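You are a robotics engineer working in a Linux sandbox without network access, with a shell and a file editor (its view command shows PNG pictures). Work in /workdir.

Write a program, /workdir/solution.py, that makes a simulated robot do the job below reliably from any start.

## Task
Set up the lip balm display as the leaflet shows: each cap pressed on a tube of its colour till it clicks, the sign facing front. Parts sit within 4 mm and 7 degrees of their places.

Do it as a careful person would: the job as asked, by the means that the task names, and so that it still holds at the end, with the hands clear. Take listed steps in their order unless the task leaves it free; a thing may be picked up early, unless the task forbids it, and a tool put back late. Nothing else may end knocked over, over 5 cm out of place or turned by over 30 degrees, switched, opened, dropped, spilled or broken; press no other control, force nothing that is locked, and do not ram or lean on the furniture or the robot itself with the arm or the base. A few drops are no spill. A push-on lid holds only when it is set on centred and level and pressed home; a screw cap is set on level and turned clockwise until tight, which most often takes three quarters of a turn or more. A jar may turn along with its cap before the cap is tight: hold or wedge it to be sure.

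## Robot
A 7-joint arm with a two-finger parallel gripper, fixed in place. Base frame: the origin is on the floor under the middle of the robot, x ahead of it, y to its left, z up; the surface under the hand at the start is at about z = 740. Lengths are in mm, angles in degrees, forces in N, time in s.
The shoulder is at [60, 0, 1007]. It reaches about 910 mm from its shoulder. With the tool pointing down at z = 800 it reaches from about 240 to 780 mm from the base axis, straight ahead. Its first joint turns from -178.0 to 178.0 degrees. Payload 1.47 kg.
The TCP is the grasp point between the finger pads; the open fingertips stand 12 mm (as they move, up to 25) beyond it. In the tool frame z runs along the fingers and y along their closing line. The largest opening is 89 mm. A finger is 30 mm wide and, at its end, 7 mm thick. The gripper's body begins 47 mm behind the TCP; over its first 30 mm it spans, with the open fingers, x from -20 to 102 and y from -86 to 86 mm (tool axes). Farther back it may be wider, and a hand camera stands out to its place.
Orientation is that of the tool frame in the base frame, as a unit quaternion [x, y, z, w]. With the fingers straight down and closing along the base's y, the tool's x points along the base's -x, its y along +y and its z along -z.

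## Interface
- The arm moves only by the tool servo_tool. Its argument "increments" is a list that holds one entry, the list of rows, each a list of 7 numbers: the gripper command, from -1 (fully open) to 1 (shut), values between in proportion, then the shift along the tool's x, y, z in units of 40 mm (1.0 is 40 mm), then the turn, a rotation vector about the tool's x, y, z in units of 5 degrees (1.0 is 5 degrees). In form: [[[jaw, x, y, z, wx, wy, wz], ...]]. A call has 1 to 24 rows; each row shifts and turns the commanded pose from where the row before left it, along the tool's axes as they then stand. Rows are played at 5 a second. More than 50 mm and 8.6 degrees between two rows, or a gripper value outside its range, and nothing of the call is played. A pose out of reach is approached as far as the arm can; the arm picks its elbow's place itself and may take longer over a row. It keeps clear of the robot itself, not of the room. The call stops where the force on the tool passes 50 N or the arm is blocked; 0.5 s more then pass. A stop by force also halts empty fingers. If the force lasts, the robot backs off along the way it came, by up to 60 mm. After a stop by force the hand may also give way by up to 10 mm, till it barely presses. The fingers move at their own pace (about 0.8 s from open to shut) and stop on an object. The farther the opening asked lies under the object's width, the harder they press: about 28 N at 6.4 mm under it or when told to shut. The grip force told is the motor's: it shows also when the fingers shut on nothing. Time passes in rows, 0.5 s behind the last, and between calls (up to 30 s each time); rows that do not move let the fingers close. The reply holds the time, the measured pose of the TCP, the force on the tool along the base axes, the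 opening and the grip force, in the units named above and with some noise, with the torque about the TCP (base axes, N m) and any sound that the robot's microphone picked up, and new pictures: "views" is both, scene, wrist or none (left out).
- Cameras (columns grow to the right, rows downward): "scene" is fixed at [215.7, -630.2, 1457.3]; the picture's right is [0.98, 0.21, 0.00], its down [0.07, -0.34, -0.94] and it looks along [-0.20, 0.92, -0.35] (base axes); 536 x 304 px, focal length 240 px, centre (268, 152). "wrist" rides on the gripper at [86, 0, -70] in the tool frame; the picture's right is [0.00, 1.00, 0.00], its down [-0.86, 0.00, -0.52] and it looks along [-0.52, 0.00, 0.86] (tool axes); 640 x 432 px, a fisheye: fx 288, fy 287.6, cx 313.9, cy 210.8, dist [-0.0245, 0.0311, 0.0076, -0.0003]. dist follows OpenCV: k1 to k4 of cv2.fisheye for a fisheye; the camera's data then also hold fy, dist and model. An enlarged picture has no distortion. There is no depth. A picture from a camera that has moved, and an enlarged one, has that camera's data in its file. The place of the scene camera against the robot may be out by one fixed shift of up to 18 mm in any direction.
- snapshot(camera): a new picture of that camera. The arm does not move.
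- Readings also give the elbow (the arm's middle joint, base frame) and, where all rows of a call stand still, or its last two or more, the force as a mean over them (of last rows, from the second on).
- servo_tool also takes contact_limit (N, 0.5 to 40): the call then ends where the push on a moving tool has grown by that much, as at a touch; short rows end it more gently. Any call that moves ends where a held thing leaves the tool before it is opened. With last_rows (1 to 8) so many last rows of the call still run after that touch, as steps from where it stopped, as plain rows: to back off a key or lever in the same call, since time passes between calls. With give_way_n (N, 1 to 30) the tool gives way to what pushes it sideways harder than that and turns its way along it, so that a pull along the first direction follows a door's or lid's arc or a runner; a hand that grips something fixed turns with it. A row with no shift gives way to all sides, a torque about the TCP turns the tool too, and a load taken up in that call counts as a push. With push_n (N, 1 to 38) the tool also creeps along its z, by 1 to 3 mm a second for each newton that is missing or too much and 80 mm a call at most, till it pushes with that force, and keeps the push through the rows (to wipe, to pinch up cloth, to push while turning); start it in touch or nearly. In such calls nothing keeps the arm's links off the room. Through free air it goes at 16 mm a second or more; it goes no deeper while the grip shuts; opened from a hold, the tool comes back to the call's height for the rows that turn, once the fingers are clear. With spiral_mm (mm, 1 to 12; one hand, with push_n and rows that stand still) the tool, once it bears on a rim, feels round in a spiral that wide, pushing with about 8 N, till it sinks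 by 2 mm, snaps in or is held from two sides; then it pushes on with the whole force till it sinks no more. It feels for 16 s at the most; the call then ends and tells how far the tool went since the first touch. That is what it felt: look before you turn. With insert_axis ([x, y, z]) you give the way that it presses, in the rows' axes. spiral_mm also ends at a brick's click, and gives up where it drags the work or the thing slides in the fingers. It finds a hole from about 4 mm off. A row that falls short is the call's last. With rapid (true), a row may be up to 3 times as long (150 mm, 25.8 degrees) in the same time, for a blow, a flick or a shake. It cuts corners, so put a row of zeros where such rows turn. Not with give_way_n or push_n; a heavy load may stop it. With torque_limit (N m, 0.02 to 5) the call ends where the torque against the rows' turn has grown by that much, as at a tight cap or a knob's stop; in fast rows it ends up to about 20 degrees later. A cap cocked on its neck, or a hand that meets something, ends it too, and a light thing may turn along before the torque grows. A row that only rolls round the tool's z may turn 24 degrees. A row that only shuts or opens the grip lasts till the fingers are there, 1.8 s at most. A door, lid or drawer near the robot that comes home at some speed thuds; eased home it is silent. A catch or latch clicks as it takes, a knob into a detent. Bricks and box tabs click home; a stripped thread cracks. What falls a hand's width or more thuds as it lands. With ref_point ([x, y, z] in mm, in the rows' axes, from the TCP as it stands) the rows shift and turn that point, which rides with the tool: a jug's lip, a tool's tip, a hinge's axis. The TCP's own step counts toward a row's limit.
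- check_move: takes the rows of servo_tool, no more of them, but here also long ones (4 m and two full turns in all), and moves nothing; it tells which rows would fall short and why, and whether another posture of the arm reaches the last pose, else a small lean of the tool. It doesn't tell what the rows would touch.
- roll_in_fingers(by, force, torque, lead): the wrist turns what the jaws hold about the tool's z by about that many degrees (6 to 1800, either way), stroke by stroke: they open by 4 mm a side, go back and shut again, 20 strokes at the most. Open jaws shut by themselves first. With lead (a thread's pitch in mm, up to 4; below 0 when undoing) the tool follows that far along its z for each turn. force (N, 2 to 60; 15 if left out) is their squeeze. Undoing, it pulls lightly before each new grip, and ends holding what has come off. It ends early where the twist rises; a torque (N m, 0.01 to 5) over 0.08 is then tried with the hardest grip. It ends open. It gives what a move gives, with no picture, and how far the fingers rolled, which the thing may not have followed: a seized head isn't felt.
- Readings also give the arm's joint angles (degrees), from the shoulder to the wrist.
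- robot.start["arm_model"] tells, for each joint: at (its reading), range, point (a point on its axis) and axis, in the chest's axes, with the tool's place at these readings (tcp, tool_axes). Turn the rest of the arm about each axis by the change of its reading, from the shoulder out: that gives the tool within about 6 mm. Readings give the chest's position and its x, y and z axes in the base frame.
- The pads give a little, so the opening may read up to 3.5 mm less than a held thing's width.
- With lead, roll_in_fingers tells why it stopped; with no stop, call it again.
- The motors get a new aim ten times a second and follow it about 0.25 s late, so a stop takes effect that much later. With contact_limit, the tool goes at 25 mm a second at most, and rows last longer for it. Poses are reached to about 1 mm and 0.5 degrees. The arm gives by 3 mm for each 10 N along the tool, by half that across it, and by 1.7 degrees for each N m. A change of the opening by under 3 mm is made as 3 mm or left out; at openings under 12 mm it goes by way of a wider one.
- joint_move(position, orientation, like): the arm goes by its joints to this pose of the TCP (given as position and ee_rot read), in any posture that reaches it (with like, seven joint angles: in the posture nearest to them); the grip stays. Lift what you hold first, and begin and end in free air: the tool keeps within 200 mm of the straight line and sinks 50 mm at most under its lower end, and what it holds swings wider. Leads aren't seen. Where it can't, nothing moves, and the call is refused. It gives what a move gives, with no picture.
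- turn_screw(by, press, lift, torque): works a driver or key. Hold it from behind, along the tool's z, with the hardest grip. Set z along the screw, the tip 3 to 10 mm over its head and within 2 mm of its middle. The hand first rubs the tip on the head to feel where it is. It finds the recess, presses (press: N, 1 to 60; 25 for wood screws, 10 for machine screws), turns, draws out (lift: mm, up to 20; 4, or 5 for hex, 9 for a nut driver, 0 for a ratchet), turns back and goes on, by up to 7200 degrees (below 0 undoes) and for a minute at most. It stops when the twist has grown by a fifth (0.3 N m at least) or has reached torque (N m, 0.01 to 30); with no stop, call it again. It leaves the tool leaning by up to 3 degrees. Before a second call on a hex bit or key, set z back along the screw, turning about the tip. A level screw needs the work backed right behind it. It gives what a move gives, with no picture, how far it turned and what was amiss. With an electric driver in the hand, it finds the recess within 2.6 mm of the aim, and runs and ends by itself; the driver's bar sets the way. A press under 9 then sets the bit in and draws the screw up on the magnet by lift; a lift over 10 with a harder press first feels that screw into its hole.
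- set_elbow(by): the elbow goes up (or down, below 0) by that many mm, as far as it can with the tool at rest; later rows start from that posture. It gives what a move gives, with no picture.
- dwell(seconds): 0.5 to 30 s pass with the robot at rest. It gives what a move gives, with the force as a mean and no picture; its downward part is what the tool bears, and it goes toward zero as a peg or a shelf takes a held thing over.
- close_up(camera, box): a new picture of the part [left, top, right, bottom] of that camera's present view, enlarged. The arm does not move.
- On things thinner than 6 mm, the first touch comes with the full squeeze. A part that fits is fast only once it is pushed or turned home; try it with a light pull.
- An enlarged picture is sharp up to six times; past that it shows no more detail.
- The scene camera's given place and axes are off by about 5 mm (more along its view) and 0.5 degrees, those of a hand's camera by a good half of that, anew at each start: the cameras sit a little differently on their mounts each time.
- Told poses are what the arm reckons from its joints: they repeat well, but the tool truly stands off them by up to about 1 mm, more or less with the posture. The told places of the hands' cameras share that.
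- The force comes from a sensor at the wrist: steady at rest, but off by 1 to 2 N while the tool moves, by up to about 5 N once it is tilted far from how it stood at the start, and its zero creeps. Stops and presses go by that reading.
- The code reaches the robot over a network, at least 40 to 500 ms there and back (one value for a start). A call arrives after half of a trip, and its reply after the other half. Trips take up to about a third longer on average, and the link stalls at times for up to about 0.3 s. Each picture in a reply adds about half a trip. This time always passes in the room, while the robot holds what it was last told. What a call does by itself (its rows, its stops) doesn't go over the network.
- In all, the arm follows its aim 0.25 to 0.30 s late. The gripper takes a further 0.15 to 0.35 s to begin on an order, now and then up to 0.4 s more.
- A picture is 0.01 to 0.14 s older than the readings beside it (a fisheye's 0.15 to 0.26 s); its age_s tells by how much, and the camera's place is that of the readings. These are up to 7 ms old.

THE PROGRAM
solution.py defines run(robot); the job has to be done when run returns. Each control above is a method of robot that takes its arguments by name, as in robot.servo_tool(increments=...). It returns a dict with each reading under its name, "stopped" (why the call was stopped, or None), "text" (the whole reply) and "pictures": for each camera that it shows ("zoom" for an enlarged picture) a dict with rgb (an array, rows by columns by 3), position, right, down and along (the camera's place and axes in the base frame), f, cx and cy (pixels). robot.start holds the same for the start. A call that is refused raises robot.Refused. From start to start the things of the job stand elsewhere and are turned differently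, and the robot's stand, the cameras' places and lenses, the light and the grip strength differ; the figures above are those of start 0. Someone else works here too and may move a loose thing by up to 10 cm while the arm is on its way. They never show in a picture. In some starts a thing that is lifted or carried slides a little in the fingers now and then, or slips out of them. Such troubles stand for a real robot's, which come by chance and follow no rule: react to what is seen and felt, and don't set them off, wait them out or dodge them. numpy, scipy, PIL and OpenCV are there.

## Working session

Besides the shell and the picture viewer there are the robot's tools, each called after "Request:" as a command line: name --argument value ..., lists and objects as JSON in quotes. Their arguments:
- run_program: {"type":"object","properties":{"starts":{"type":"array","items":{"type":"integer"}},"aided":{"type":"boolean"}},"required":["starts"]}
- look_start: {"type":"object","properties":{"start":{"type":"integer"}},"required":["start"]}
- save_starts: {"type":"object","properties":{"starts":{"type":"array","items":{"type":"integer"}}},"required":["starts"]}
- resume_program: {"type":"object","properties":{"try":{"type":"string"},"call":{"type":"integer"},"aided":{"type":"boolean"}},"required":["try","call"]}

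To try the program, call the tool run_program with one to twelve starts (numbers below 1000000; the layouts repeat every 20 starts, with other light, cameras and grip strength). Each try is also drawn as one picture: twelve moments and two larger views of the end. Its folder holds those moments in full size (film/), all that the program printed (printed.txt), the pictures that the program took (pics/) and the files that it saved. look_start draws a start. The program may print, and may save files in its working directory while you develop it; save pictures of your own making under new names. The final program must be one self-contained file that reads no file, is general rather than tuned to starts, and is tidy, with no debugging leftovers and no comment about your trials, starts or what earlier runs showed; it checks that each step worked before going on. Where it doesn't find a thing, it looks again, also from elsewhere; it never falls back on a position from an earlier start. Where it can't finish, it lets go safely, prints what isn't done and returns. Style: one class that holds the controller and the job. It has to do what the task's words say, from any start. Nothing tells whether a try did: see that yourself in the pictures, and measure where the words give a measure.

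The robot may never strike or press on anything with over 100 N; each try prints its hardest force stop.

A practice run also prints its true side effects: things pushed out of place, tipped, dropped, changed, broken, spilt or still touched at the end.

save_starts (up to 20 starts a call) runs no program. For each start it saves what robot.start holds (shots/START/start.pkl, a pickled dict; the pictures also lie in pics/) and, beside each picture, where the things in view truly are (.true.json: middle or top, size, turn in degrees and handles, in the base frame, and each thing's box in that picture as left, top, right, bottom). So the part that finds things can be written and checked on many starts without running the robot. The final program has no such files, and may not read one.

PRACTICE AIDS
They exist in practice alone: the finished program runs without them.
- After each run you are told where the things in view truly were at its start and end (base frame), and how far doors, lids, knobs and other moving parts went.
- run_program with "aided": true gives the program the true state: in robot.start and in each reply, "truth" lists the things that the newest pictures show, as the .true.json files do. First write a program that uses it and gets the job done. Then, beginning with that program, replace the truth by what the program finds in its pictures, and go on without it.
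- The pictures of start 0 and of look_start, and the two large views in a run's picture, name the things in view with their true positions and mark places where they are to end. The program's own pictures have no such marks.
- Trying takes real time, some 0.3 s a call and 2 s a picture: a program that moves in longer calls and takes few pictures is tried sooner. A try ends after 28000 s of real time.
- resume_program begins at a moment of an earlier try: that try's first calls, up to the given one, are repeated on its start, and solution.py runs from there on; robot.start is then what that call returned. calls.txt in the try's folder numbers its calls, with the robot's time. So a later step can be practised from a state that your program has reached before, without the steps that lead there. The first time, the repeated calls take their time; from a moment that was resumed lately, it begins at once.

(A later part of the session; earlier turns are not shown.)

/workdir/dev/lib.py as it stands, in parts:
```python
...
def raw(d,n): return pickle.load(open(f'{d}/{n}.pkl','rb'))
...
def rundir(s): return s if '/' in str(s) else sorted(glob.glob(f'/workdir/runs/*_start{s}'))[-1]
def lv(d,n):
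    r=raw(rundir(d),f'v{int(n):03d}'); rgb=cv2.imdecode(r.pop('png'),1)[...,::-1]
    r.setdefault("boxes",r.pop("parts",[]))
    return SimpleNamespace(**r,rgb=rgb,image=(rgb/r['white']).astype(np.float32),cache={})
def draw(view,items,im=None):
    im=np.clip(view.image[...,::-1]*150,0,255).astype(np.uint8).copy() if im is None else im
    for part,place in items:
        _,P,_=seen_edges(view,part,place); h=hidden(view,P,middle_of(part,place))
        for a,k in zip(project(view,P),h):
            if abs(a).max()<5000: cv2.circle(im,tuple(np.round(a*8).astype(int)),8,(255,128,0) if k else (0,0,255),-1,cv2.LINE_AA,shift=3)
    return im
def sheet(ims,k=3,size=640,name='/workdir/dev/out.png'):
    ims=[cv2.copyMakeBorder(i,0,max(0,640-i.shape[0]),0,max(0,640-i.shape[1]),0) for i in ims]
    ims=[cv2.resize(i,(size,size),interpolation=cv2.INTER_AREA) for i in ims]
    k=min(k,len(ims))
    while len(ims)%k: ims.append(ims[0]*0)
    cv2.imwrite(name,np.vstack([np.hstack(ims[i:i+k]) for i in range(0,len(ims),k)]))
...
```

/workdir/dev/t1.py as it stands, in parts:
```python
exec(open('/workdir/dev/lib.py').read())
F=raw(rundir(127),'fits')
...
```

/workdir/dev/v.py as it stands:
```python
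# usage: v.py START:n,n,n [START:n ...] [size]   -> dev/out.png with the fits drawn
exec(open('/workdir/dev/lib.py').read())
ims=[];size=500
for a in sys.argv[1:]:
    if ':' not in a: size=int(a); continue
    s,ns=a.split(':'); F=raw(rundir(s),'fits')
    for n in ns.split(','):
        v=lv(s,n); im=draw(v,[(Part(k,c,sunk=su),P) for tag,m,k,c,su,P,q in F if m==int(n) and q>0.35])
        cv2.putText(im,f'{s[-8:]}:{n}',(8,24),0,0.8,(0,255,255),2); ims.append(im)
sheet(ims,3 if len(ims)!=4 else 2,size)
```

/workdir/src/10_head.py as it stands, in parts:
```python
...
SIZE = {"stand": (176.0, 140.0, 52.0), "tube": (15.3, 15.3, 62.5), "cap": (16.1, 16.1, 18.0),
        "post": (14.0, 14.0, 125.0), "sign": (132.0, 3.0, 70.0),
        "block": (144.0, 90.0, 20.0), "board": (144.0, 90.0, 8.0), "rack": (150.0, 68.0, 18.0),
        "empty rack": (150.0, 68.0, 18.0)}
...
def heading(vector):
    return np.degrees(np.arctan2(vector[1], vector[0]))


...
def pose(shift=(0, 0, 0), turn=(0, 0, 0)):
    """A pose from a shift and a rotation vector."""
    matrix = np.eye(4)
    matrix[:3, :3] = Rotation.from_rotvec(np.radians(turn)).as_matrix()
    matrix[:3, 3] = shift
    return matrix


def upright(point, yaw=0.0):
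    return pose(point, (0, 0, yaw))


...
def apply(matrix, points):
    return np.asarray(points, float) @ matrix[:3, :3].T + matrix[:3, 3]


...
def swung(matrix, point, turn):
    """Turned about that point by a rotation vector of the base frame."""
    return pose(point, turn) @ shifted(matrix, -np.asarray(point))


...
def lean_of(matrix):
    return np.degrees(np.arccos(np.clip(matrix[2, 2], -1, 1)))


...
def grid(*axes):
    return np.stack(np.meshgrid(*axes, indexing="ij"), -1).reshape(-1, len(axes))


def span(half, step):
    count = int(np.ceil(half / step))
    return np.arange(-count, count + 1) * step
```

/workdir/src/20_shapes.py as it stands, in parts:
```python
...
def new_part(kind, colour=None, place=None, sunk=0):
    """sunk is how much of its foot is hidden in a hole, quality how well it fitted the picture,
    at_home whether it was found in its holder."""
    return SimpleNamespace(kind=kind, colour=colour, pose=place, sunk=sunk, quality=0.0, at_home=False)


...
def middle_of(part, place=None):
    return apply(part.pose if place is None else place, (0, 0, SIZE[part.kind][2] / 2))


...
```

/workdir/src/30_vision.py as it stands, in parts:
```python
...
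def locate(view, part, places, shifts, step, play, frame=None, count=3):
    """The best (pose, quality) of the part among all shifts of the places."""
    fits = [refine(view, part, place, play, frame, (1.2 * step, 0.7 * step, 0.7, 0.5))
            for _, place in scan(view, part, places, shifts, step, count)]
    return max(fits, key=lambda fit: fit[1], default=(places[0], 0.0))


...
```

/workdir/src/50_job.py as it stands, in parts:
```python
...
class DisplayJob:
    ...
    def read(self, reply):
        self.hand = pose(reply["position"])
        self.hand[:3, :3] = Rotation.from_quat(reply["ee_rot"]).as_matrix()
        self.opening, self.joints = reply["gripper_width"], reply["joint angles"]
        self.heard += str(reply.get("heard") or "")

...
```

Request:
run_program --starts '[130,131,132,133,140,141]'

```text
start 130: the program ran to its end; ended at 731 s after 361 calls; force stops 0; side effects: none; picture: runs/056_start130/film.png
truly, at the start (base frame, mm): display stand middle [358.0, 246.0, 766.0], turned 81.0 degrees; mint lip balm middle [297.0, 467.0, 776.0], turned -91.0 degrees; rose lip balm middle [232.0, 447.0, 776.0], turned -66.0 degrees; honey lip balm middle [283.0, 534.0, 776.0], turned -41.0 degrees; mint lip balm middle [272.0, 424.0, 776.0], turned -16.0 degrees; rose lip balm middle [322.0, 510.0, 776.0], turned 9.0 degrees; honey lip balm middle [257.0, 490.0, 776.0], turned 34.0 degrees; sign post middle [640.0, 245.0, 806.0], turned -44.0 degrees; sign post middle [684.0, 204.0, 806.0], turned -134.0 degrees; display sign middle [687.0, 251.0, 781.0], turned -44.0 degrees; balm cap middle [498.0, 124.0, 757.0], turned -165.0 degrees; balm cap middle [596.0, 99.0, 757.0], turned 110.0 degrees; balm cap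 middle [549.0, 82.0, 757.0], turned 110.0 degrees; balm cap middle [580.0, 142.0, 757.0], turned 110.0 degrees; balm cap middle [533.0, 125.0, 757.0], turned 110.0 degrees; balm cap middle [502.0, 65.0, 757.0], turned 110.0 degrees
truly, at the end (base frame, mm): display stand middle [358.0, 246.0, 766.0], turned 81.0 degrees; mint lip balm middle [396.0, 195.0, 781.0], turned -158.0 degrees; rose lip balm middle [356.0, 247.0, 803.0], turned -87.0 degrees; honey lip balm middle [410.0, 284.0, 781.0], turned 71.0 degrees; mint lip balm middle [350.0, 202.0, 803.0], turned -126.0 degrees; honey lip balm middle [363.0, 291.0, 803.0], turned -48.0 degrees; sign post middle [299.0, 187.0, 824.0], turned 81.0 degrees; sign post middle [319.0, 321.0, 825.0], turned -99.0 degrees; display sign middle [309.0, 253.0, 875.0], turned 82.0 degrees; balm cap middle [350.0, 202.0, 830.0], turned -113.0 degrees; balm cap middle [403.0, 239.0, 808.0], turned 89.0 degrees; balm cap middle [410.0, 284.0, 808.0], turned 96.0 degrees; balm cap middle [396.0, 195.0, 808.0], turned 87.0 degrees; balm cap middle [356.0, 247.0, 830.0], turned 165.0 degrees; balm cap middle [363.0, 291.0, 830.0], turned 166.0 degrees; pouring block middle [277.0, 479.0, 750.0], turned -31.0 degrees
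The display is set up.

start 131: the program ran to its end; ended at 697 s after 386 calls; force stops 0; side effects: none; picture: runs/056_start131/film.png
truly, at the start (base frame, mm): display stand middle [483.0, -173.0, 766.0], turned 104.0 degrees; mint lip balm middle [368.0, -19.0, 776.0], turned -146.0 degrees; rose lip balm middle [315.0, 23.0, 776.0], turned -121.0 degrees; honey lip balm middle [415.0, 30.0, 776.0], turned -96.0 degrees; mint lip balm middle [318.0, -23.0, 776.0], turned -71.0 degrees; rose lip balm middle [418.0, -16.0, 776.0], turned -46.0 degrees; honey lip balm middle [365.0, 27.0, 776.0], turned -21.0 degrees; sign post middle [558.0, -376.0, 806.0], turned -91.0 degrees; sign post middle [557.0, -436.0, 806.0], turned 179.0 degrees; display sign middle [594.0, -406.0, 781.0], turned -91.0 degrees; balm cap middle [285.0, -388.0, 757.0], turned 29.0 degrees; balm cap middle [399.0, -385.0, 757.0], turned 108.0 degrees; balm cap middle [351.0, -401.0, 757.0], turned 108.0 degrees; balm cap middle [385.0, -342.0, 757.0], turned 108.0 degrees; balm cap middle [337.0, -357.0, 757.0], turned 108.0 degrees; balm cap middle [303.0, -416.0, 757.0], turned 108.0 degrees
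truly, at the end (base frame, mm): display stand middle [483.0, -173.0, 766.0], turned 104.0 degrees; mint lip balm middle [538.0, -205.0, 781.0], turned -130.0 degrees; rose lip balm middle [481.0, -173.0, 803.0], turned -168.0 degrees; honey lip balm middle [516.0, -118.0, 781.0], turned -81.0 degrees; mint lip balm middle [492.0, -217.0, 803.0], turned -104.0 degrees; honey lip balm middle [470.0, -129.0, 803.0], turned -14.0 degrees; sign post middle [451.0, -251.0, 824.0], turned 104.0 degrees; sign post middle [418.0, -119.0, 824.0], turned -76.0 degrees; display sign middle [435.0, -185.0, 875.0], turned 104.0 degrees; balm cap middle [492.0, -217.0, 830.0], turned 6.0 degrees; balm cap middle [527.0, -161.0, 808.0], turned 169.0 degrees; balm cap middle [516.0, -118.0, 808.0], turned 179.0 degrees; balm cap middle [538.0, -205.0, 808.0], turned 173.0 degrees; balm cap middle [481.0, -173.0, 830.0], turned 103.0 degrees; balm cap middle [470.0, -129.0, 830.0], turned 96.0 degrees; pouring block middle [366.0, 3.0, 750.0], turned -86.0 degrees
The display is set up.

start 132: the program ran to its end; ended at 645 s after 358 calls; force stops 0; side effects: none; picture: runs/056_start132/film.png
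truly, at the start (base frame, mm): display stand middle [400.0, 279.0, 766.0], turned -173.0 degrees; mint lip balm middle [304.0, 463.0, 776.0], turned -116.0 degrees; rose lip balm middle [237.0, 474.0, 776.0], turned -91.0 degrees; honey lip balm middle [320.0, 529.0, 776.0], turned -66.0 degrees; mint lip balm middle [263.0, 436.0, 776.0], turned -41.0 degrees; rose lip balm middle [346.0, 491.0, 776.0], turned -16.0 degrees; honey lip balm middle [279.0, 502.0, 776.0], turned 9.0 degrees; sign post middle [593.0, 340.0, 806.0], turned -50.0 degrees; sign post middle [632.0, 294.0, 806.0], turned -140.0 degrees; display sign middle [640.0, 340.0, 781.0], turned -50.0 degrees; balm cap middle [583.0, 141.0, 757.0], turned 127.0 degrees; balm cap middle [556.0, 178.0, 757.0], turned 127.0 degrees; balm cap middle [516.0, 148.0, 757.0], turned 127.0 degrees; balm cap middle [503.0, 81.0, 757.0], turned 127.0 degrees; pale rail middle [127.0, 573.0, 747.0], turned -40.0 degrees; pouring block middle [292.0, 482.0, 750.0], turned -56.0 degrees
truly, at the end (base frame, mm): display stand middle [400.0, 279.0, 766.0], turned -173.0 degrees; mint lip balm middle [440.0, 329.0, 781.0], turned -80.0 degrees; rose lip balm middle [400.0, 278.0, 803.0], turned -133.0 degrees; honey lip balm middle [350.0, 319.0, 781.0], turned -40.0 degrees; mint lip balm middle [445.0, 283.0, 803.0], turned -125.0 degrees; rose lip balm middle [395.0, 324.0, 781.0], turned -12.0 degrees; honey lip balm middle [356.0, 272.0, 803.0], turned -93.0 degrees; sign post middle [473.0, 238.0, 824.0], turned -173.0 degrees; sign post middle [338.0, 222.0, 824.0], turned 7.0 degrees; display sign middle [407.0, 230.0, 875.0], turned -173.0 degrees; balm cap middle [445.0, 283.0, 830.0], turned 157.0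 degrees; balm cap middle [395.0, 324.0, 808.0], turned -151.0 degrees; balm cap middle [350.0, 319.0, 808.0], turned -149.0 degrees; balm cap middle [440.0, 329.0, 808.0], turned -153.0 degrees; balm cap middle [400.0, 278.0, 830.0], turned 124.0 degrees; balm cap middle [356.0, 272.0, 830.0], turned 144.0 degrees
The display is set up.

start 133: the program ran to its end; ended at 3212 s after 1052 calls; force stops 0; side effects: none; picture: runs/056_start133/film.png
truly, at the start (base frame, mm): display stand middle [491.0, -98.0, 766.0], turned 167.0 degrees; mint lip balm middle [538.0, 86.0, 776.0], turned -127.0 degrees; rose lip balm middle [474.0, 109.0, 776.0], turned -102.0 degrees; honey lip balm middle [565.0, 148.0, 776.0], turned -77.0 degrees; mint lip balm middle [492.0, 66.0, 776.0], turned -52.0 degrees; rose lip balm middle [584.0, 106.0, 776.0], turned -27.0 degrees; honey lip balm middle [520.0, 128.0, 776.0], turned -2.0 degrees; sign post middle [514.0, -269.0, 806.0], turned -81.0 degrees; sign post middle [524.0, -328.0, 806.0], turned -171.0 degrees; display sign middle [555.0, -293.0, 781.0], turned -81.0 degrees; balm cap middle [312.0, -264.0, 757.0], turned 88.0 degrees; balm cap middle [411.0, -313.0, 757.0], turned 88.0 degrees; balm cap middle [361.0, -312.0, 757.0], turned 88.0 degrees; balm cap middle [430.0, -253.0, 757.0], turned 28.0 degrees; balm cap middle [362.0, -266.0, 757.0], turned 88.0 degrees; balm cap middle [311.0, -310.0, 757.0], turned 88.0 degrees
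truly, at the end (base frame, mm): display stand middle [491.0, -98.0, 766.0], turned 167.0 degrees; rose lip balm middle [491.0, -100.0, 803.0], turned -134.0 degrees; honey lip balm middle [457.0, -44.0, 781.0], turned 160.0 degrees; mint lip balm middle [535.0, -111.0, 803.0], turned 14.0 degrees; honey lip balm middle [447.0, -89.0, 803.0], turned 16.0 degrees; sign post middle [545.0, -163.0, 824.0], turned 166.0 degrees; sign post middle [483.0, -269.0, 760.0], turned -144.0 degrees; display sign middle [557.0, -293.0, 781.0], turned -81.0 degrees; balm cap middle [535.0, -111.0, 830.0], turned 116.0 degrees; balm cap middle [501.0, -54.0, 808.0], turned -131.0 degrees; balm cap middle [457.0, -44.0, 808.0], turned -140.0 degrees; balm cap middle [545.0, -65.0, 808.0], turned 20.0 degrees; balm cap middle [491.0, -100.0, 830.0], turned 120.0 degrees; balm cap middle [447.0, -89.0, 830.0], turned 126.0 degrees; cap board middle [362.0, -289.0, 746.0], turned -92.0 degrees; gift soap middle [405.0, -485.0, 776.0], turned -91.0 degrees
right post: a move fell short (stopped in row 14: the held thing left the tool; the commanded pose is now the measured one)
right post: the post is not where it was
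right post: the post is not where it was
right post: the post is not where it was
right post: the post is not where it was
right post: a move fell short (out of reach)
right post: the post is not where it was
right post: the post is not where it was
Not done: right post, sign

start 140: the program ran to its end; ended at 658 s after 355 calls; force stops 0; side effects: none; picture: runs/056_start140/film.png
truly, at the start (base frame, mm): display stand middle [365.0, 326.0, 766.0], turned -143.0 degrees; mint lip balm middle [205.0, 370.0, 776.0], turned -90.0 degrees; rose lip balm middle [140.0, 349.0, 776.0], turned -65.0 degrees; honey lip balm middle [190.0, 436.0, 776.0], turned -40.0 degrees; mint lip balm middle [180.0, 326.0, 776.0], turned -15.0 degrees; rose lip balm middle [230.0, 413.0, 776.0], turned 10.0 degrees; honey lip balm middle [165.0, 392.0, 776.0], turned 35.0 degrees; sign post middle [543.0, 265.0, 806.0], turned -42.0 degrees; sign post middle [588.0, 225.0, 806.0], turned -132.0 degrees; display sign middle [590.0, 272.0, 781.0], turned -42.0 degrees; balm cap middle [385.0, 122.0, 757.0], turned 131.0 degrees; balm cap middle [490.0, 154.0, 757.0], turned 131.0 degrees; balm cap middle [452.0, 121.0, 757.0], turned 131.0 degrees; balm cap middle [460.0, 188.0, 757.0], turned 131.0 degrees; balm cap middle [420.0, 170.0, 757.0], turned -45.0 degrees; balm cap middle [400.0, 91.0, 757.0], turned 29.0 degrees
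truly, at the end (base frame, mm): display stand middle [365.0, 326.0, 766.0], turned -143.0 degrees; mint lip balm middle [374.0, 389.0, 781.0], turned 156.0 degrees; rose lip balm middle [366.0, 325.0, 803.0], turned -88.0 degrees; honey lip balm middle [302.0, 335.0, 781.0], turned -160.0 degrees; mint lip balm middle [402.0, 351.0, 803.0], turned -114.0 degrees; honey lip balm middle [330.0, 298.0, 803.0], turned -64.0 degrees; sign post middle [449.0, 327.0, 824.0], turned -143.0 degrees; sign post middle [340.0, 246.0, 824.0], turned 36.0 degrees; display sign middle [395.0, 286.0, 875.0], turned -143.0 degrees; balm cap middle [402.0, 351.0, 830.0], turned 98.0 degrees; balm cap middle [338.0, 362.0, 808.0], turned -79.0 degrees; balm cap middle [302.0, 335.0, 808.0], turned -127.0 degrees; balm cap middle [374.0, 389.0, 808.0], turned -97.0 degrees; balm cap middle [366.0, 325.0, 830.0], turned 61.0 degrees; balm cap middle [330.0, 298.0, 830.0], turned 36.0 degrees; cap board middle [438.0, 138.0, 746.0], turned -48.0 degrees
The display is set up.

start 141: the program ran to its end; ended at 834 s after 379 calls; force stops 0; side effects: none; picture: runs/056_start141/film.png
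truly, at the start (base frame, mm): display stand middle [489.0, -182.0, 766.0], turned 66.0 degrees; mint lip balm middle [523.0, 14.0, 776.0], turned -173.0 degrees; rose lip balm middle [495.0, 75.0, 776.0], turned -148.0 degrees; honey lip balm middle [587.0, 36.0, 776.0], turned -123.0 degrees; mint lip balm middle [477.0, 33.0, 776.0], turned -98.0 degrees; rose lip balm middle [569.0, -6.0, 776.0], turned -73.0 degrees; honey lip balm middle [541.0, 56.0, 776.0], turned -48.0 degrees; sign post middle [513.0, -382.0, 806.0], turned -76.0 degrees; sign post middle [528.0, -440.0, 806.0], turned -166.0 degrees; display sign middle [556.0, -402.0, 781.0], turned -76.0 degrees; balm cap middle [323.0, -354.0, 757.0], turned 81.0 degrees; balm cap middle [430.0, -410.0, 757.0], turned 62.0 degrees; balm cap middle [365.0, -408.0, 757.0], turned 81.0 degrees; balm cap middle [422.0, -370.0, 757.0], turned 81.0 degrees; balm cap middle [373.0, -362.0, 757.0], turned 81.0 degrees; balm cap middle [316.0, -400.0, 757.0], turned 81.0 degrees
truly, at the end (base frame, mm): display stand middle [489.0, -182.0, 766.0], turned 66.0 degrees; mint lip balm middle [513.0, -241.0, 781.0], turned 163.0 degrees; rose lip balm middle [488.0, -181.0, 803.0], turned -127.0 degrees; honey lip balm middle [549.0, -159.0, 781.0], turned -146.0 degrees; mint lip balm middle [470.0, -222.0, 803.0], turned 165.0 degrees; rose lip balm middle [531.0, -200.0, 781.0], turned -142.0 degrees; honey lip balm middle [506.0, -140.0, 803.0], turned -87.0 degrees; sign post middle [416.0, -224.0, 824.0], turned 66.0 degrees; sign post middle [471.0, -99.0, 824.0], turned -114.0 degrees; display sign middle [444.0, -162.0, 875.0], turned 66.0 degrees; balm cap middle [470.0, -222.0, 830.0], turned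 122.0 degrees; balm cap middle [531.0, -200.0, 808.0], turned 113.0 degrees; balm cap middle [549.0, -159.0, 808.0], turned 111.0 degrees; balm cap middle [513.0, -241.0, 808.0], turned 135.0 degrees; balm cap middle [488.0, -181.0, 830.0], turned -178.0 degrees; balm cap middle [506.0, -140.0, 830.0], turned -179.0 degrees
sign: a move fell short (stopped in row 1: the held thing left the tool; the commanded pose is now the measured one)
The display is set up.
```

```bash
cd /workdir && L=runs/056_start133/log.txt; n=$(grep -n "left the tool" $L | head -1 | cut -d: -f1); tail -n +$((n-8)) $L | grep -v "loc v.* \(stand\|block\|board\|rack\|tube\|cap\) " | cut -c1-200 | head -75; python dev/endsheet.py 056 >/dev/null; cat dev/endsheet.py
```

```text
[ 585.1]   > inspect left post call 317
[ 585.1]     loc v87 post  [ 544.8 -161.6  762. ] yaw 167.0 lean 0.3 q 0.91 
[ 585.1] > do_step right post  call 318
[ 585.1]   > pick post  call 318
[ 587.4]     loc v88 post  [ 523.2 -327.1  744. ] yaw -169.7 lean 0.0 q 0.79 
[ 589.2]     loc v89 post  [ 523.3 -326.8  744. ] yaw -169.8 lean 0.0 q 0.82 
[ 593.5]     call 324 {'contact_limit': 5.0} p [522.9, -327.5, 865.0] F [-0.1, -0.1, 0.4] w 25.2 q [-19 102  10  54  38] |  | 
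[ 597.1]   > set_in right post call 326
[ 601.9]     call 328 {} p [453.6, -200.3, 916.8] F [0.2, -0.3, -0.1] w 0.0 q [ -9 128   0  54 -46] | row 14: the held thing left the tool | 
[ 601.9]     move from [ 523.  -326.8  892.9] yaw -79.8 lean 179.8 to [ 413.2 -128.7  932.9] yaw 76.3 lean 180.0 at [ 453.6 -200.3  916.8] yaw 19.6 lean 179.8 stretch 398 bend 0.81 [-17.7, -2.0, -9.4,
[ 601.9]     !! a move fell short (stopped in row 14: the held thing left the tool; the commanded pose is now the measured one)
[ 601.9]   !! a move fell short (stopped in row 14: the held thing left the tool; the commanded pose is now the measured one)
[ 601.9] > get_clear call 328
[ 604.5]   > unwind call 330
[ 608.4] > do_step right post  call 332
[ 608.4]   > find_stand call 332
[ 617.1]   > inspect right post call 335
[ 617.1]     loc v91 post  [ 414.  -129.5  762. ] yaw -13.8 lean 0.0 q 0.00 
[ 617.1]   > take_stock call 336
[ 621.5]     loc v93 post  [ 555.  -168.5  744. ] yaw 167.0 lean 0.0 q 0.47 
[ 621.5]     loc v93 post  [ 569.3 -173.2  740. ] yaw 72.0 lean 0.0 q 0.00 
[ 621.5]     loc v94 post  [  0.   0. 740.] yaw 0.0 lean 0.0 q 0.00 
[ 621.5]     loc v95 post  [ 486.  -263.1  744. ] yaw 123.6 lean 0.0 q 0.32 
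[ 621.5]     loc v95 post  [ 489.6 -264.4  740. ] yaw 107.7 lean 0.0 q 0.27 
[ 621.5]     loc v96 post  [ 424.2 -259.   744. ] yaw 87.5 lean 0.0 q 0.32 
[ 621.5]     loc v96 post  [ 427.4 -240.2  740. ] yaw 87.0 lean 0.0 q 0.23 
[ 621.5]     loc v97 post  [755.8 -90.4 744. ] yaw -133.2 lean 0.0 q 0.26 
[ 621.5]     loc v98 post  [761.4  62.5 744. ] yaw 20.3 lean 0.0 q 0.25 
[ 621.5]     loc v99 post  [397.4 248.7 744. ] yaw -174.7 lean 0.0 q 0.41 
[ 621.5]     loc v95 sign  [ 552.2 -294.4  746. ] yaw -81.2 lean 7.8 q 0.97 
[ 639.0]     loc v101 post  [ 495.2 -287.9  744. ] yaw 121.5 lean 0.0 q 0.38 
[ 639.0]     loc v101 post  [ 495.9 -289.1  740. ] yaw 121.5 lean 0.0 q 0.32 
[ 639.0]     loc v102 post  [ 508.3 -222.6  744. ] yaw -81.2 lean 0.0 q 0.34 
[ 639.0]     loc v102 post  [ 529.8 -216.   740. ] yaw 175.2 lean 0.0 q 0.20 
[ 639.0]     loc v103 post  [ 590.3 -144.8  740. ] yaw 83.7 lean 0.0 q 0.08 
[ 639.0]     loc v104 post  [ 495. -288.  744.] yaw 121.3 lean 0.0 q 0.39 
[ 639.0]     loc v104 post  [ 495.7 -289.2  740. ] yaw 121.7 lean 0.0 q 0.30 
[ 639.0]     loc v105 post  [ 450.1 -224.9  740. ] yaw -90.7 lean 0.0 q 0.24 
[ 639.0]     loc v104 post  [ 448.1 -216.8  747. ] yaw -85.8 lean 90.0 q 0.53 
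[ 639.0]     loc v104 post  [ 393.2 -335.1  755. ] yaw 38.7 lean 90.0 q 0.35 
[ 639.0]     loc v104 post  [ 548.4 -343.3  765. ] yaw -93.3 lean 90.0 q 0.34 
[ 639.0]     loc v104 post  [ 512.  -319.1  782.5] yaw -36.8 lean 108.1 q 0.57 
[ 639.0]     loc v104 post  [ 460.2 -210.1  747. ] yaw 37.0 lean 90.0 q 0.55 
[ 639.0]     loc v104 post  [ 393.2 -335.1  755. ] yaw 38.7 lean 90.0 q 0.35 
[ 639.0]     loc v104 post  [ 496.2 -224.6  765. ] yaw -163.2 lean 90.0 q 0.44 
[ 639.0]     loc v104 post  [ 512.  -319.1  782.5] yaw -36.8 lean 108.1 q 0.57 
[ 639.0]     loc v102 post  [ 585.5 -106.7  747. ] yaw -102.4 lean 90.0 q 0.19 
[ 639.0]     loc v102 post  [ 612.4 -211.8  765. ] yaw -115.0 lean 90.0 q 0.31 
[ 639.0]     loc v102 post  [-62.5   0.  777. ] yaw 0.0 lean 90.0 q 0.00 
[ 639.0]     loc v102 post  [ 490.1 -125.5  799. ] yaw -45.4 lean 90.0 q 0.13 
[ 639.0]     loc v102 post  [ 531.4 -161.7  854.4] yaw -159.6 lean 159.2 q 0.61 
[ 639.0]     loc v105 post  [ 312.4 -351.6  747. ] yaw 173.9 lean 90.0 q 0.23 
[ 639.0]     loc v105 post  [ 308.7 -288.6  755. ] yaw 177.0 lean 90.0 q 0.64 
[ 639.0]     loc v105 post  [ 334.5 -257.1  783.2] yaw 153.9 lean 108.7 q 0.36 
[ 639.0]     loc v105 post  [ 312.4 -351.6  747. ] yaw 173.9 lean 90.0 q 0.23 
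[ 639.0]     loc v105 post  [ 307.5 -318.4  755. ] yaw -178.0 lean 90.0 q 0.71 
[ 639.0]     loc v105 post  [ 334.5 -257.1  783.2] yaw 153.9 lean 108.7 q 0.36 
[ 639.0]     loc v105 post  [ 312.4 -351.6  747. ] yaw 173.9 lean 90.0 q 0.23 
[ 639.0]     loc v105 post  [ 308.1 -303.8  755. ] yaw 176.8 lean 90.0 q 0.60 
[ 639.0]     loc v105 post  [ 334.5 -257.1  783.2] yaw 153.9 lean 108.7 q 0.36 
[ 639.0]     loc v103 post  [ 677.4 -159.1  747. ] yaw 99.6 lean 90.0 q 0.10 
[ 639.0]     loc v103 post  [-62.5   0.  777. ] yaw 0.0 lean 90.0 q 0.00 
[ 639.0]     loc v103 post  [ 617.8 -193.1  799. ] yaw 23.4 lean 90.0 q 0.19 
[ 639.0]     loc v103 post  [ 651.4 -110.   854.7] yaw -156.6 lean 152.6 q 0.34 
[ 639.0]     loc v106 post  [853.  -47.7 814.9] yaw 2.9 lean 124.0 q 0.44 
[ 639.0]     loc v107 post  [708.6  65.9 837. ] yaw -150.4 lean 137.7 q 0.43 
[ 639.0]     loc v108 post  [406.5 276.7 743.2] yaw -88.0 lean 27.0 q 0.00 
[ 681.2]     loc v111 post  [ 501.7 -268.8  744. ] yaw 80.0 lean 0.0 q 0.27 
[ 681.2]     loc v111 post  [ 486.2 -270.6  740. ] yaw 98.3 lean 0.0 q 0.31 
[ 681.2]     loc v112 post  [ 500.  -283.7  744. ] yaw -1.3 lean 0.0 q 0.39 
[ 681.2]     loc v112 post  [ 484.6 -270.7  740. ] yaw 98.1 lean 0.0 q 0.33 
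[ 681.2]     loc v113 post  [ 444.7 -240.8  740. ] yaw 124.4 lean 0.0 q 0.26 
[ 681.2]     loc v115 post  [  0.   0. 740.] yaw 0.0 lean 0.0 q 0.00 
[ 681.2]     loc v112 post  [ 451.9 -222.   747. ] yaw 78.6 lean 90.0 q 0.44 
[ 681.2]     loc v112 post  [ 416.1 -332.5  755. ] yaw -94.1 lean 90.0 q 0.35 
import sys,glob,cv2,numpy as np,os
ims=[]
for d in sorted(sum([glob.glob(f'runs/{p}*') for p in sys.argv[1:]],[])):
    f=cv2.imread(d+'/film.png'); im=f[600:1000,640:1280].copy()
    im=cv2.resize(im,(512,320),interpolation=cv2.INTER_AREA)
    cv2.putText(im,d.split('start')[-1],(4,24),0,0.8,(255,255,255),2); ims.append(im)
while len(ims)%3: ims.append(ims[0]*0)
cv2.imwrite('dev/out.png',np.vstack([np.hstack(ims[i:i+3]) for i in range(0,len(ims),3)]))
```

View /workdir/runs/056_start133/film.png

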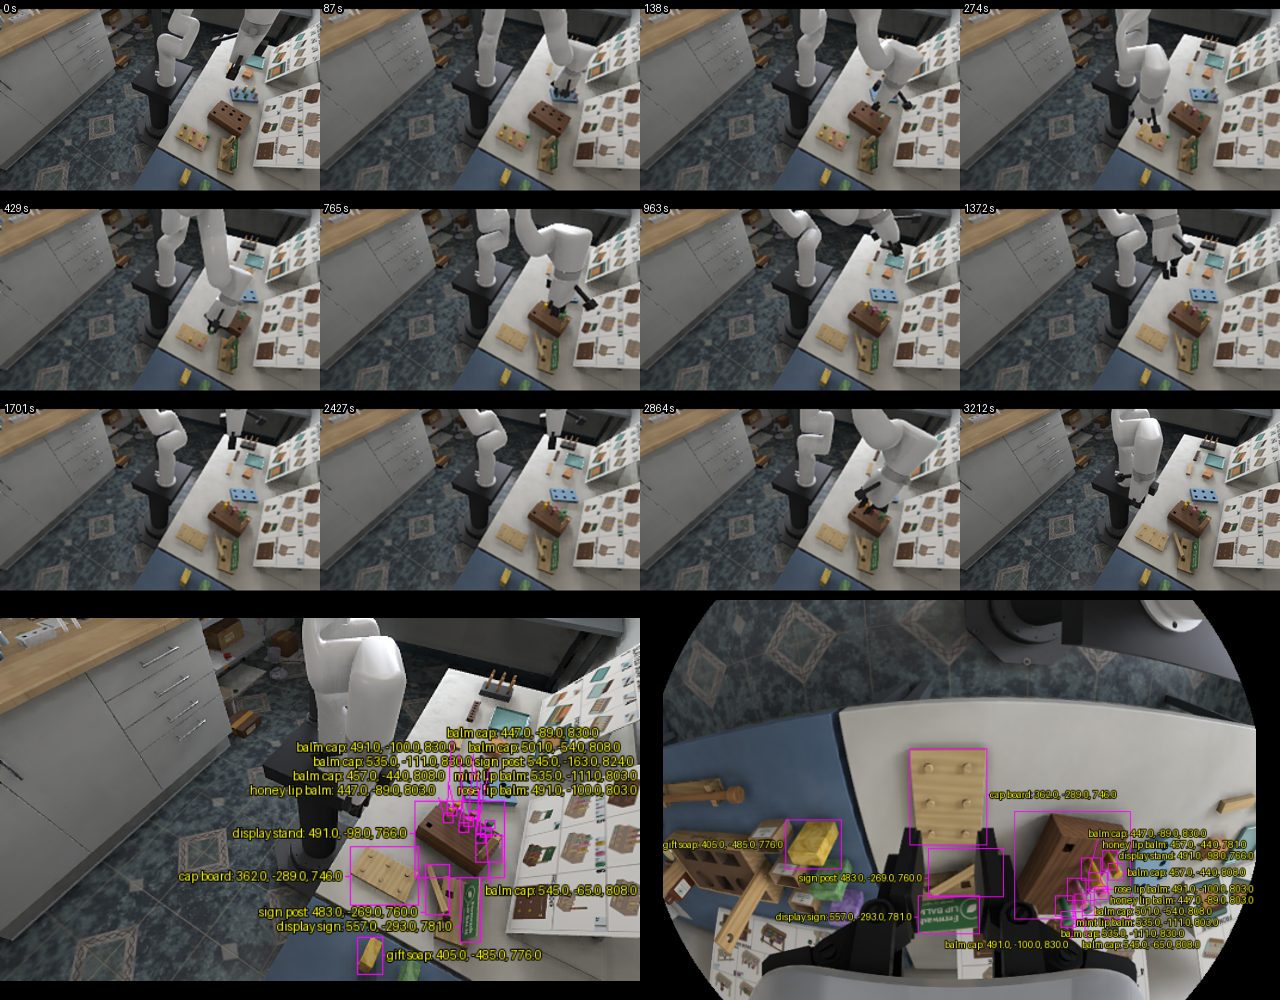

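```bash
cd /workdir && L=runs/056_start133/log.txt; grep "loc v.* post .*q 0\.[789]\|loc v.* post .*q 1\." $L | tail -n +8 | cut -c1-100 | head -40;  grep -v "loc v" $L | awk '$2+0>681 || $1 ~ /\[[0-9]/' | cut -c1-180 | head -30; python dev/v.py 133:104,112 700
```

```text
[ 589.2]     loc v89 post  [ 523.3 -326.8  744. ] yaw -169.8 lean 0.0 q 0.82 
[ 639.0]     loc v105 post  [ 307.5 -318.4  755. ] yaw -178.0 lean 90.0 q 0.71 
[ 776.8]     loc v132 post  [ 367.4 -256.3  755. ] yaw -170.0 lean 90.0 q 0.72 
[ 776.8]     loc v132 post  [ 437.6 -222.2  815.7] yaw 98.7 lean 122.7 q 0.70 
[ 819.0]     loc v140 post  [ 495.4 -223.6  744.9] yaw -91.1 lean 42.1 q 0.70 
[ 857.0]     loc v145 post  [ 614.  -150.1  743.2] yaw -167.3 lean 27.0 q 0.96 
[ 857.0]     loc v145 post  [ 614.  -150.1  743.2] yaw -167.3 lean 27.0 q 0.96 
[ 857.0]     loc v149 post  [763.6 -74.5 815.1] yaw -173.2 lean 124.3 q 0.70 
[ 908.6]     loc v162 post  [ 511.1 -318.5  782.9] yaw -1.4 lean 104.6 q 0.71 
[1001.4]     loc v174 post  [ 556.9 -192.8  740. ] yaw 168.3 lean 0.0 q 0.97 
[1048.2]     loc v188 post  [ 409.6 -329.4  783.1] yaw 0.3 lean 106.8 q 0.72 
[1048.2]     loc v188 post  [ 409.6 -329.4  783.1] yaw 0.3 lean 106.8 q 0.72 
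[1048.2]     loc v188 post  [ 409.6 -329.4  783.1] yaw 0.3 lean 106.8 q 0.72 
[1048.2]     loc v186 post  [ 620.3 -129.7  743.1] yaw -153.1 lean 27.0 q 0.98 
[1048.2]     loc v186 post  [ 587.8 -146.1  837.4] yaw -154.0 lean 138.0 q 0.98 
[1048.2]     loc v186 post  [ 587.8 -146.1  837.4] yaw -154.0 lean 138.0 q 0.98 
[1048.2]     loc v190 post  [ 845.6 -182.2  747.3] yaw -178.9 lean 56.1 q 0.72 
[1160.7]     loc v215 post  [ 514.1 -318.1  782.3] yaw -6.2 lean 108.0 q 0.80 
[1160.7]     loc v216 post  [ 307.6 -318.5  755. ] yaw -178.4 lean 90.0 q 0.73 
[1372.0]     loc v259 post  [ 510.2 -320.9  782.6] yaw -52.1 lean 110.5 q 0.70 
[1372.0]     loc v259 post  [ 510.2 -320.9  782.6] yaw -52.1 lean 110.5 q 0.70 
[1372.0]     loc v257 post  [ 614.6 -150.2  743.2] yaw -167.3 lean 27.0 q 0.94 
[1372.0]     loc v257 post  [ 614.6 -150.2  743.2] yaw -167.3 lean 27.0 q 0.94 
[1372.0]     loc v258 post  [ 620.3 -148.9  743.2] yaw -167.4 lean 26.8 q 0.89 
[1372.0]     loc v263 post  [856.5 146.3 749.5] yaw -132.7 lean 56.5 q 0.76 
[1409.1]     loc v267 post  [ 572.5 -164.6  740. ] yaw -89.4 lean 0.0 q 0.93 
[1409.1]     loc v273 post  [ 511.4 -318.2  782.5] yaw 2.3 lean 102.5 q 0.88 
[1456.2]     loc v278 post  [ 431.4 -315.1  755. ] yaw 174.6 lean 90.0 q 0.78 
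[1538.2]     loc v302 post  [ 513.8 -317.9  782.1] yaw -6.2 lean 107.8 q 0.79 
[1538.2]     loc v303 post  [ 307.5 -318.3  755. ] yaw -178.0 lean 90.0 q 0.73 
[1659.3]     loc v329 post  [ 507.9 -238.1  816.7] yaw 98.2 lean 125.4 q 0.72 
[1659.3]     loc v329 post  [ 507.9 -238.1  816.7] yaw 98.2 lean 125.4 q 0.72 
[1734.4]     loc v345 post  [ 307.9 -247.8  755. ] yaw 107.1 lean 90.0 q 0.70 
[1734.4]     loc v342 post  [ 611.7 -150.8  743.2] yaw -167.1 lean 27.1 q 0.86 
[1734.4]     loc v342 post  [ 611.7 -150.8  743.2] yaw -167.1 lean 27.1 q 0.86 
[1734.4]     loc v343 post  [ 620.1 -148.8  743.2] yaw -167.3 lean 27.1 q 0.88 
[1734.4]     loc v350 post  [ 608.2 -151.6  743.2] yaw -167.2 lean 26.9 q 0.83 
[1734.4]     loc v346 post  [764.5 -74.3 814. ] yaw -173.3 lean 124.3 q 0.74 
[1868.5]     loc v379 post  [ 514.1 -317.9  782.3] yaw -6.8 lean 108.2 q 0.74 
[1868.5]     loc v379 post  [ 514.1 -317.9  782.3] yaw -6.8 lean 108.2 q 0.74 
[ 681.2]     > unwind call 365
[1048.2]   > pick post  call 456
[1048.2]     grip [ 557. -193.  861.] roll 81 pitch 0*0 open 25.0 cost 0.0 strain 5.1
[1123.0]     !! the post is not where it was
[1123.0]   !! the post is not where it was
[1123.0] > get_clear call 458
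[1125.5]   > unwind call 460
[1130.0] > do_step right post  call 462
[1130.0]   > find_stand call 462
[1138.4]   > inspect right post call 465
[1138.4]   > take_stock call 466
[1202.9]     > unwind call 498
[1456.2]   > stand_up post call 559
[1456.2]     > free_spots call 559
[1493.7]       > unwind call 561
[1501.4]     > look_at_ends post call 565
[1505.4]       !! the post is not where it was
[1505.4]     !! the post is not where it was
[1505.4]   !! the post is not where it was
[1505.4] > get_clear call 567
[1508.5]   > unwind call 569
[1512.1] > do_step right post  call 571
[1512.1]   > find_stand call 571
[1521.1]   > inspect right post call 574
[1521.1]   > take_stock call 575
[1579.9]     > unwind call 606
[1787.9]   > stand_up post call 658
[1787.9]     > free_spots call 658
[1826.4]     > look_at_ends post call 662
[1830.4]       !! the post is not where it was
```

View /workdir/dev/out.png

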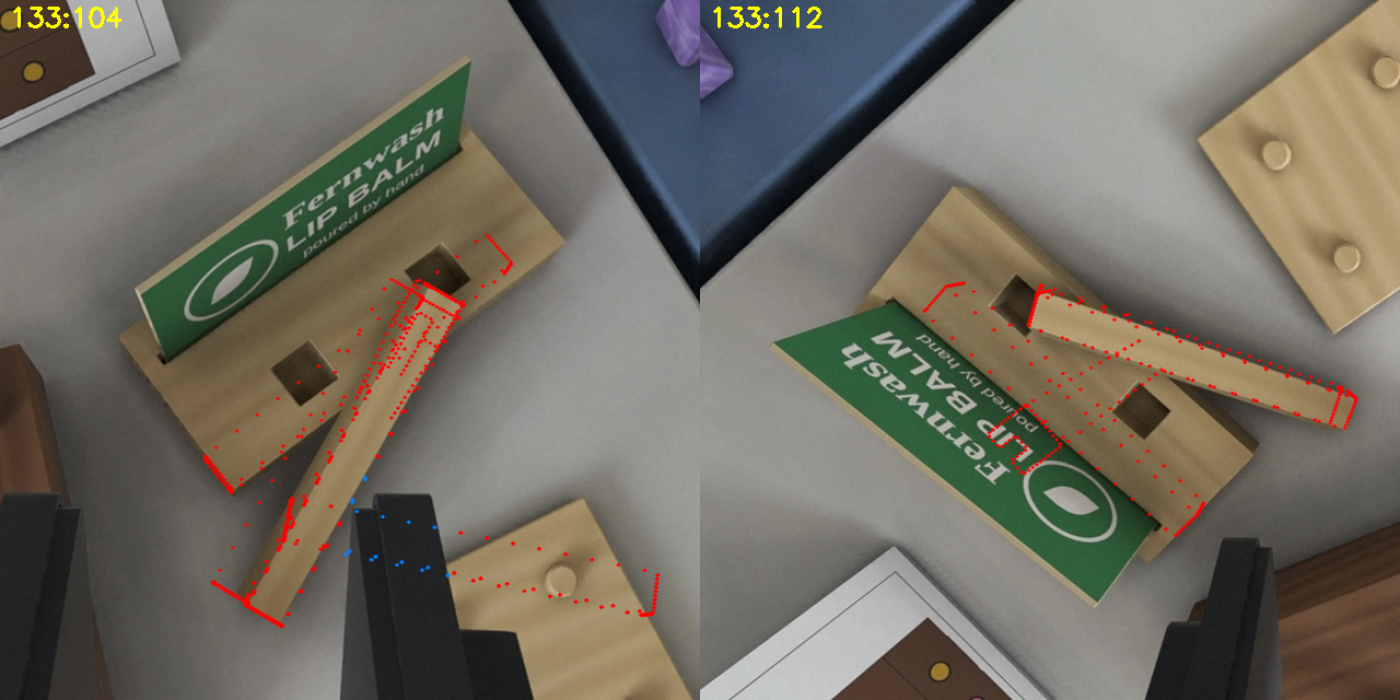

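```bash
cd /workdir && cat > dev/t2.py <<'E'
exec(open('/workdir/dev/lib.py').read())
F=raw(rundir(133),'fits')
T=np.array([483,-269,760.])
def settle(view,part):
    low=apply(part.pose,(0,0,SIZE[part.kind][2]*(lean_of(part.pose)>90)))
    frame=upright(low,heading(part.pose[:3,2]))
    starts=[swung(part.pose,low,slope*frame[:3,1])@upright((0,0,0),roll) for slope in (-6,0,6) for roll in range(0,90,22)]
    fits=[]
    for s in starts:
        fr=s.copy(); fr[:3,3]=low
        P,q=locate(view,part,[s],grid(span(6,1.5),span(6,1.5),[0]),1.5,(3,3,.5,8,8,8),frame,1)
        fits.append((P,q))
    return max(fits,key=lambda f:f[1])
seen=set(); ims=[]
for tag,m,k,c,su,P,q in F:
    if k=='post' and m>91 and 20<lean_of(P)<160 and abs(lean_of(P)-90)>3 and np.linalg.norm(apply(P,(0,0,62.5))-T)<15 and m not in seen and len(seen)<9:
        seen.add(m); v=lv(133,m); p=new_part('post',place=P); t=time.time()
        P2,q2=settle(v,p)
        print(m,f'{q:.2f}',(middle_of(p)-T).round(1),f'{lean_of(P):.0f}','->',f'{q2:.2f}',(middle_of(p,P2)-T).round(1),f'{lean_of(P2):.1f} roll {np.degrees(np.arctan2(P2[2,1],P2[2,0]))%90:.0f}',f'{time.time()-t:.1f}s')
        ims.append(draw(v,[(p,P2)]))
sheet(ims,3,500)
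E
python dev/t2.py
```

```text
104 0.57 [-2.   0.6  3.1] 108 -> 0.88 [ 0.2  1.1 -0.9] 103.6 roll 22 0.7s
112 0.60 [-3.8 -0.3  4.1] 108 -> 1.00 [-2.2  0.2  2.6] 105.8 roll 16 0.7s
119 0.63 [-2.8 -1.8 -0.3] 80 -> 0.99 [ 0.1 -0.1 -0.1] 80.1 roll 69 0.7s
147 0.62 [-1.9 -1.   0.9] 111 -> 0.98 [-1.1 -0.7  0.3] 109.9 roll 11 0.6s
162 0.71 [-3.1  2.3  7.2] 105 -> 0.94 [-0.5 -0.7  1.2] 99.2 roll 22 0.7s
185 0.63 [-2.6 -2.1  4.8] 73 -> 0.80 [-1.7 -1.7  4.7] 73.3 roll 72 0.6s
215 0.80 [0.  1.7 3. ] 108 -> 0.85 [ 0.6  0.8 -1.4] 103.4 roll 22 0.6s
225 0.61 [-3.5 -0.7  3.9] 108 -> 1.00 [-1.6 -0.2  1.8] 105.1 roll 16 0.6s
232 0.64 [-2.6 -1.5 -0.9] 80 -> 0.99 [ 0.   0.1 -0.3] 80.0 roll 69 0.6s
```

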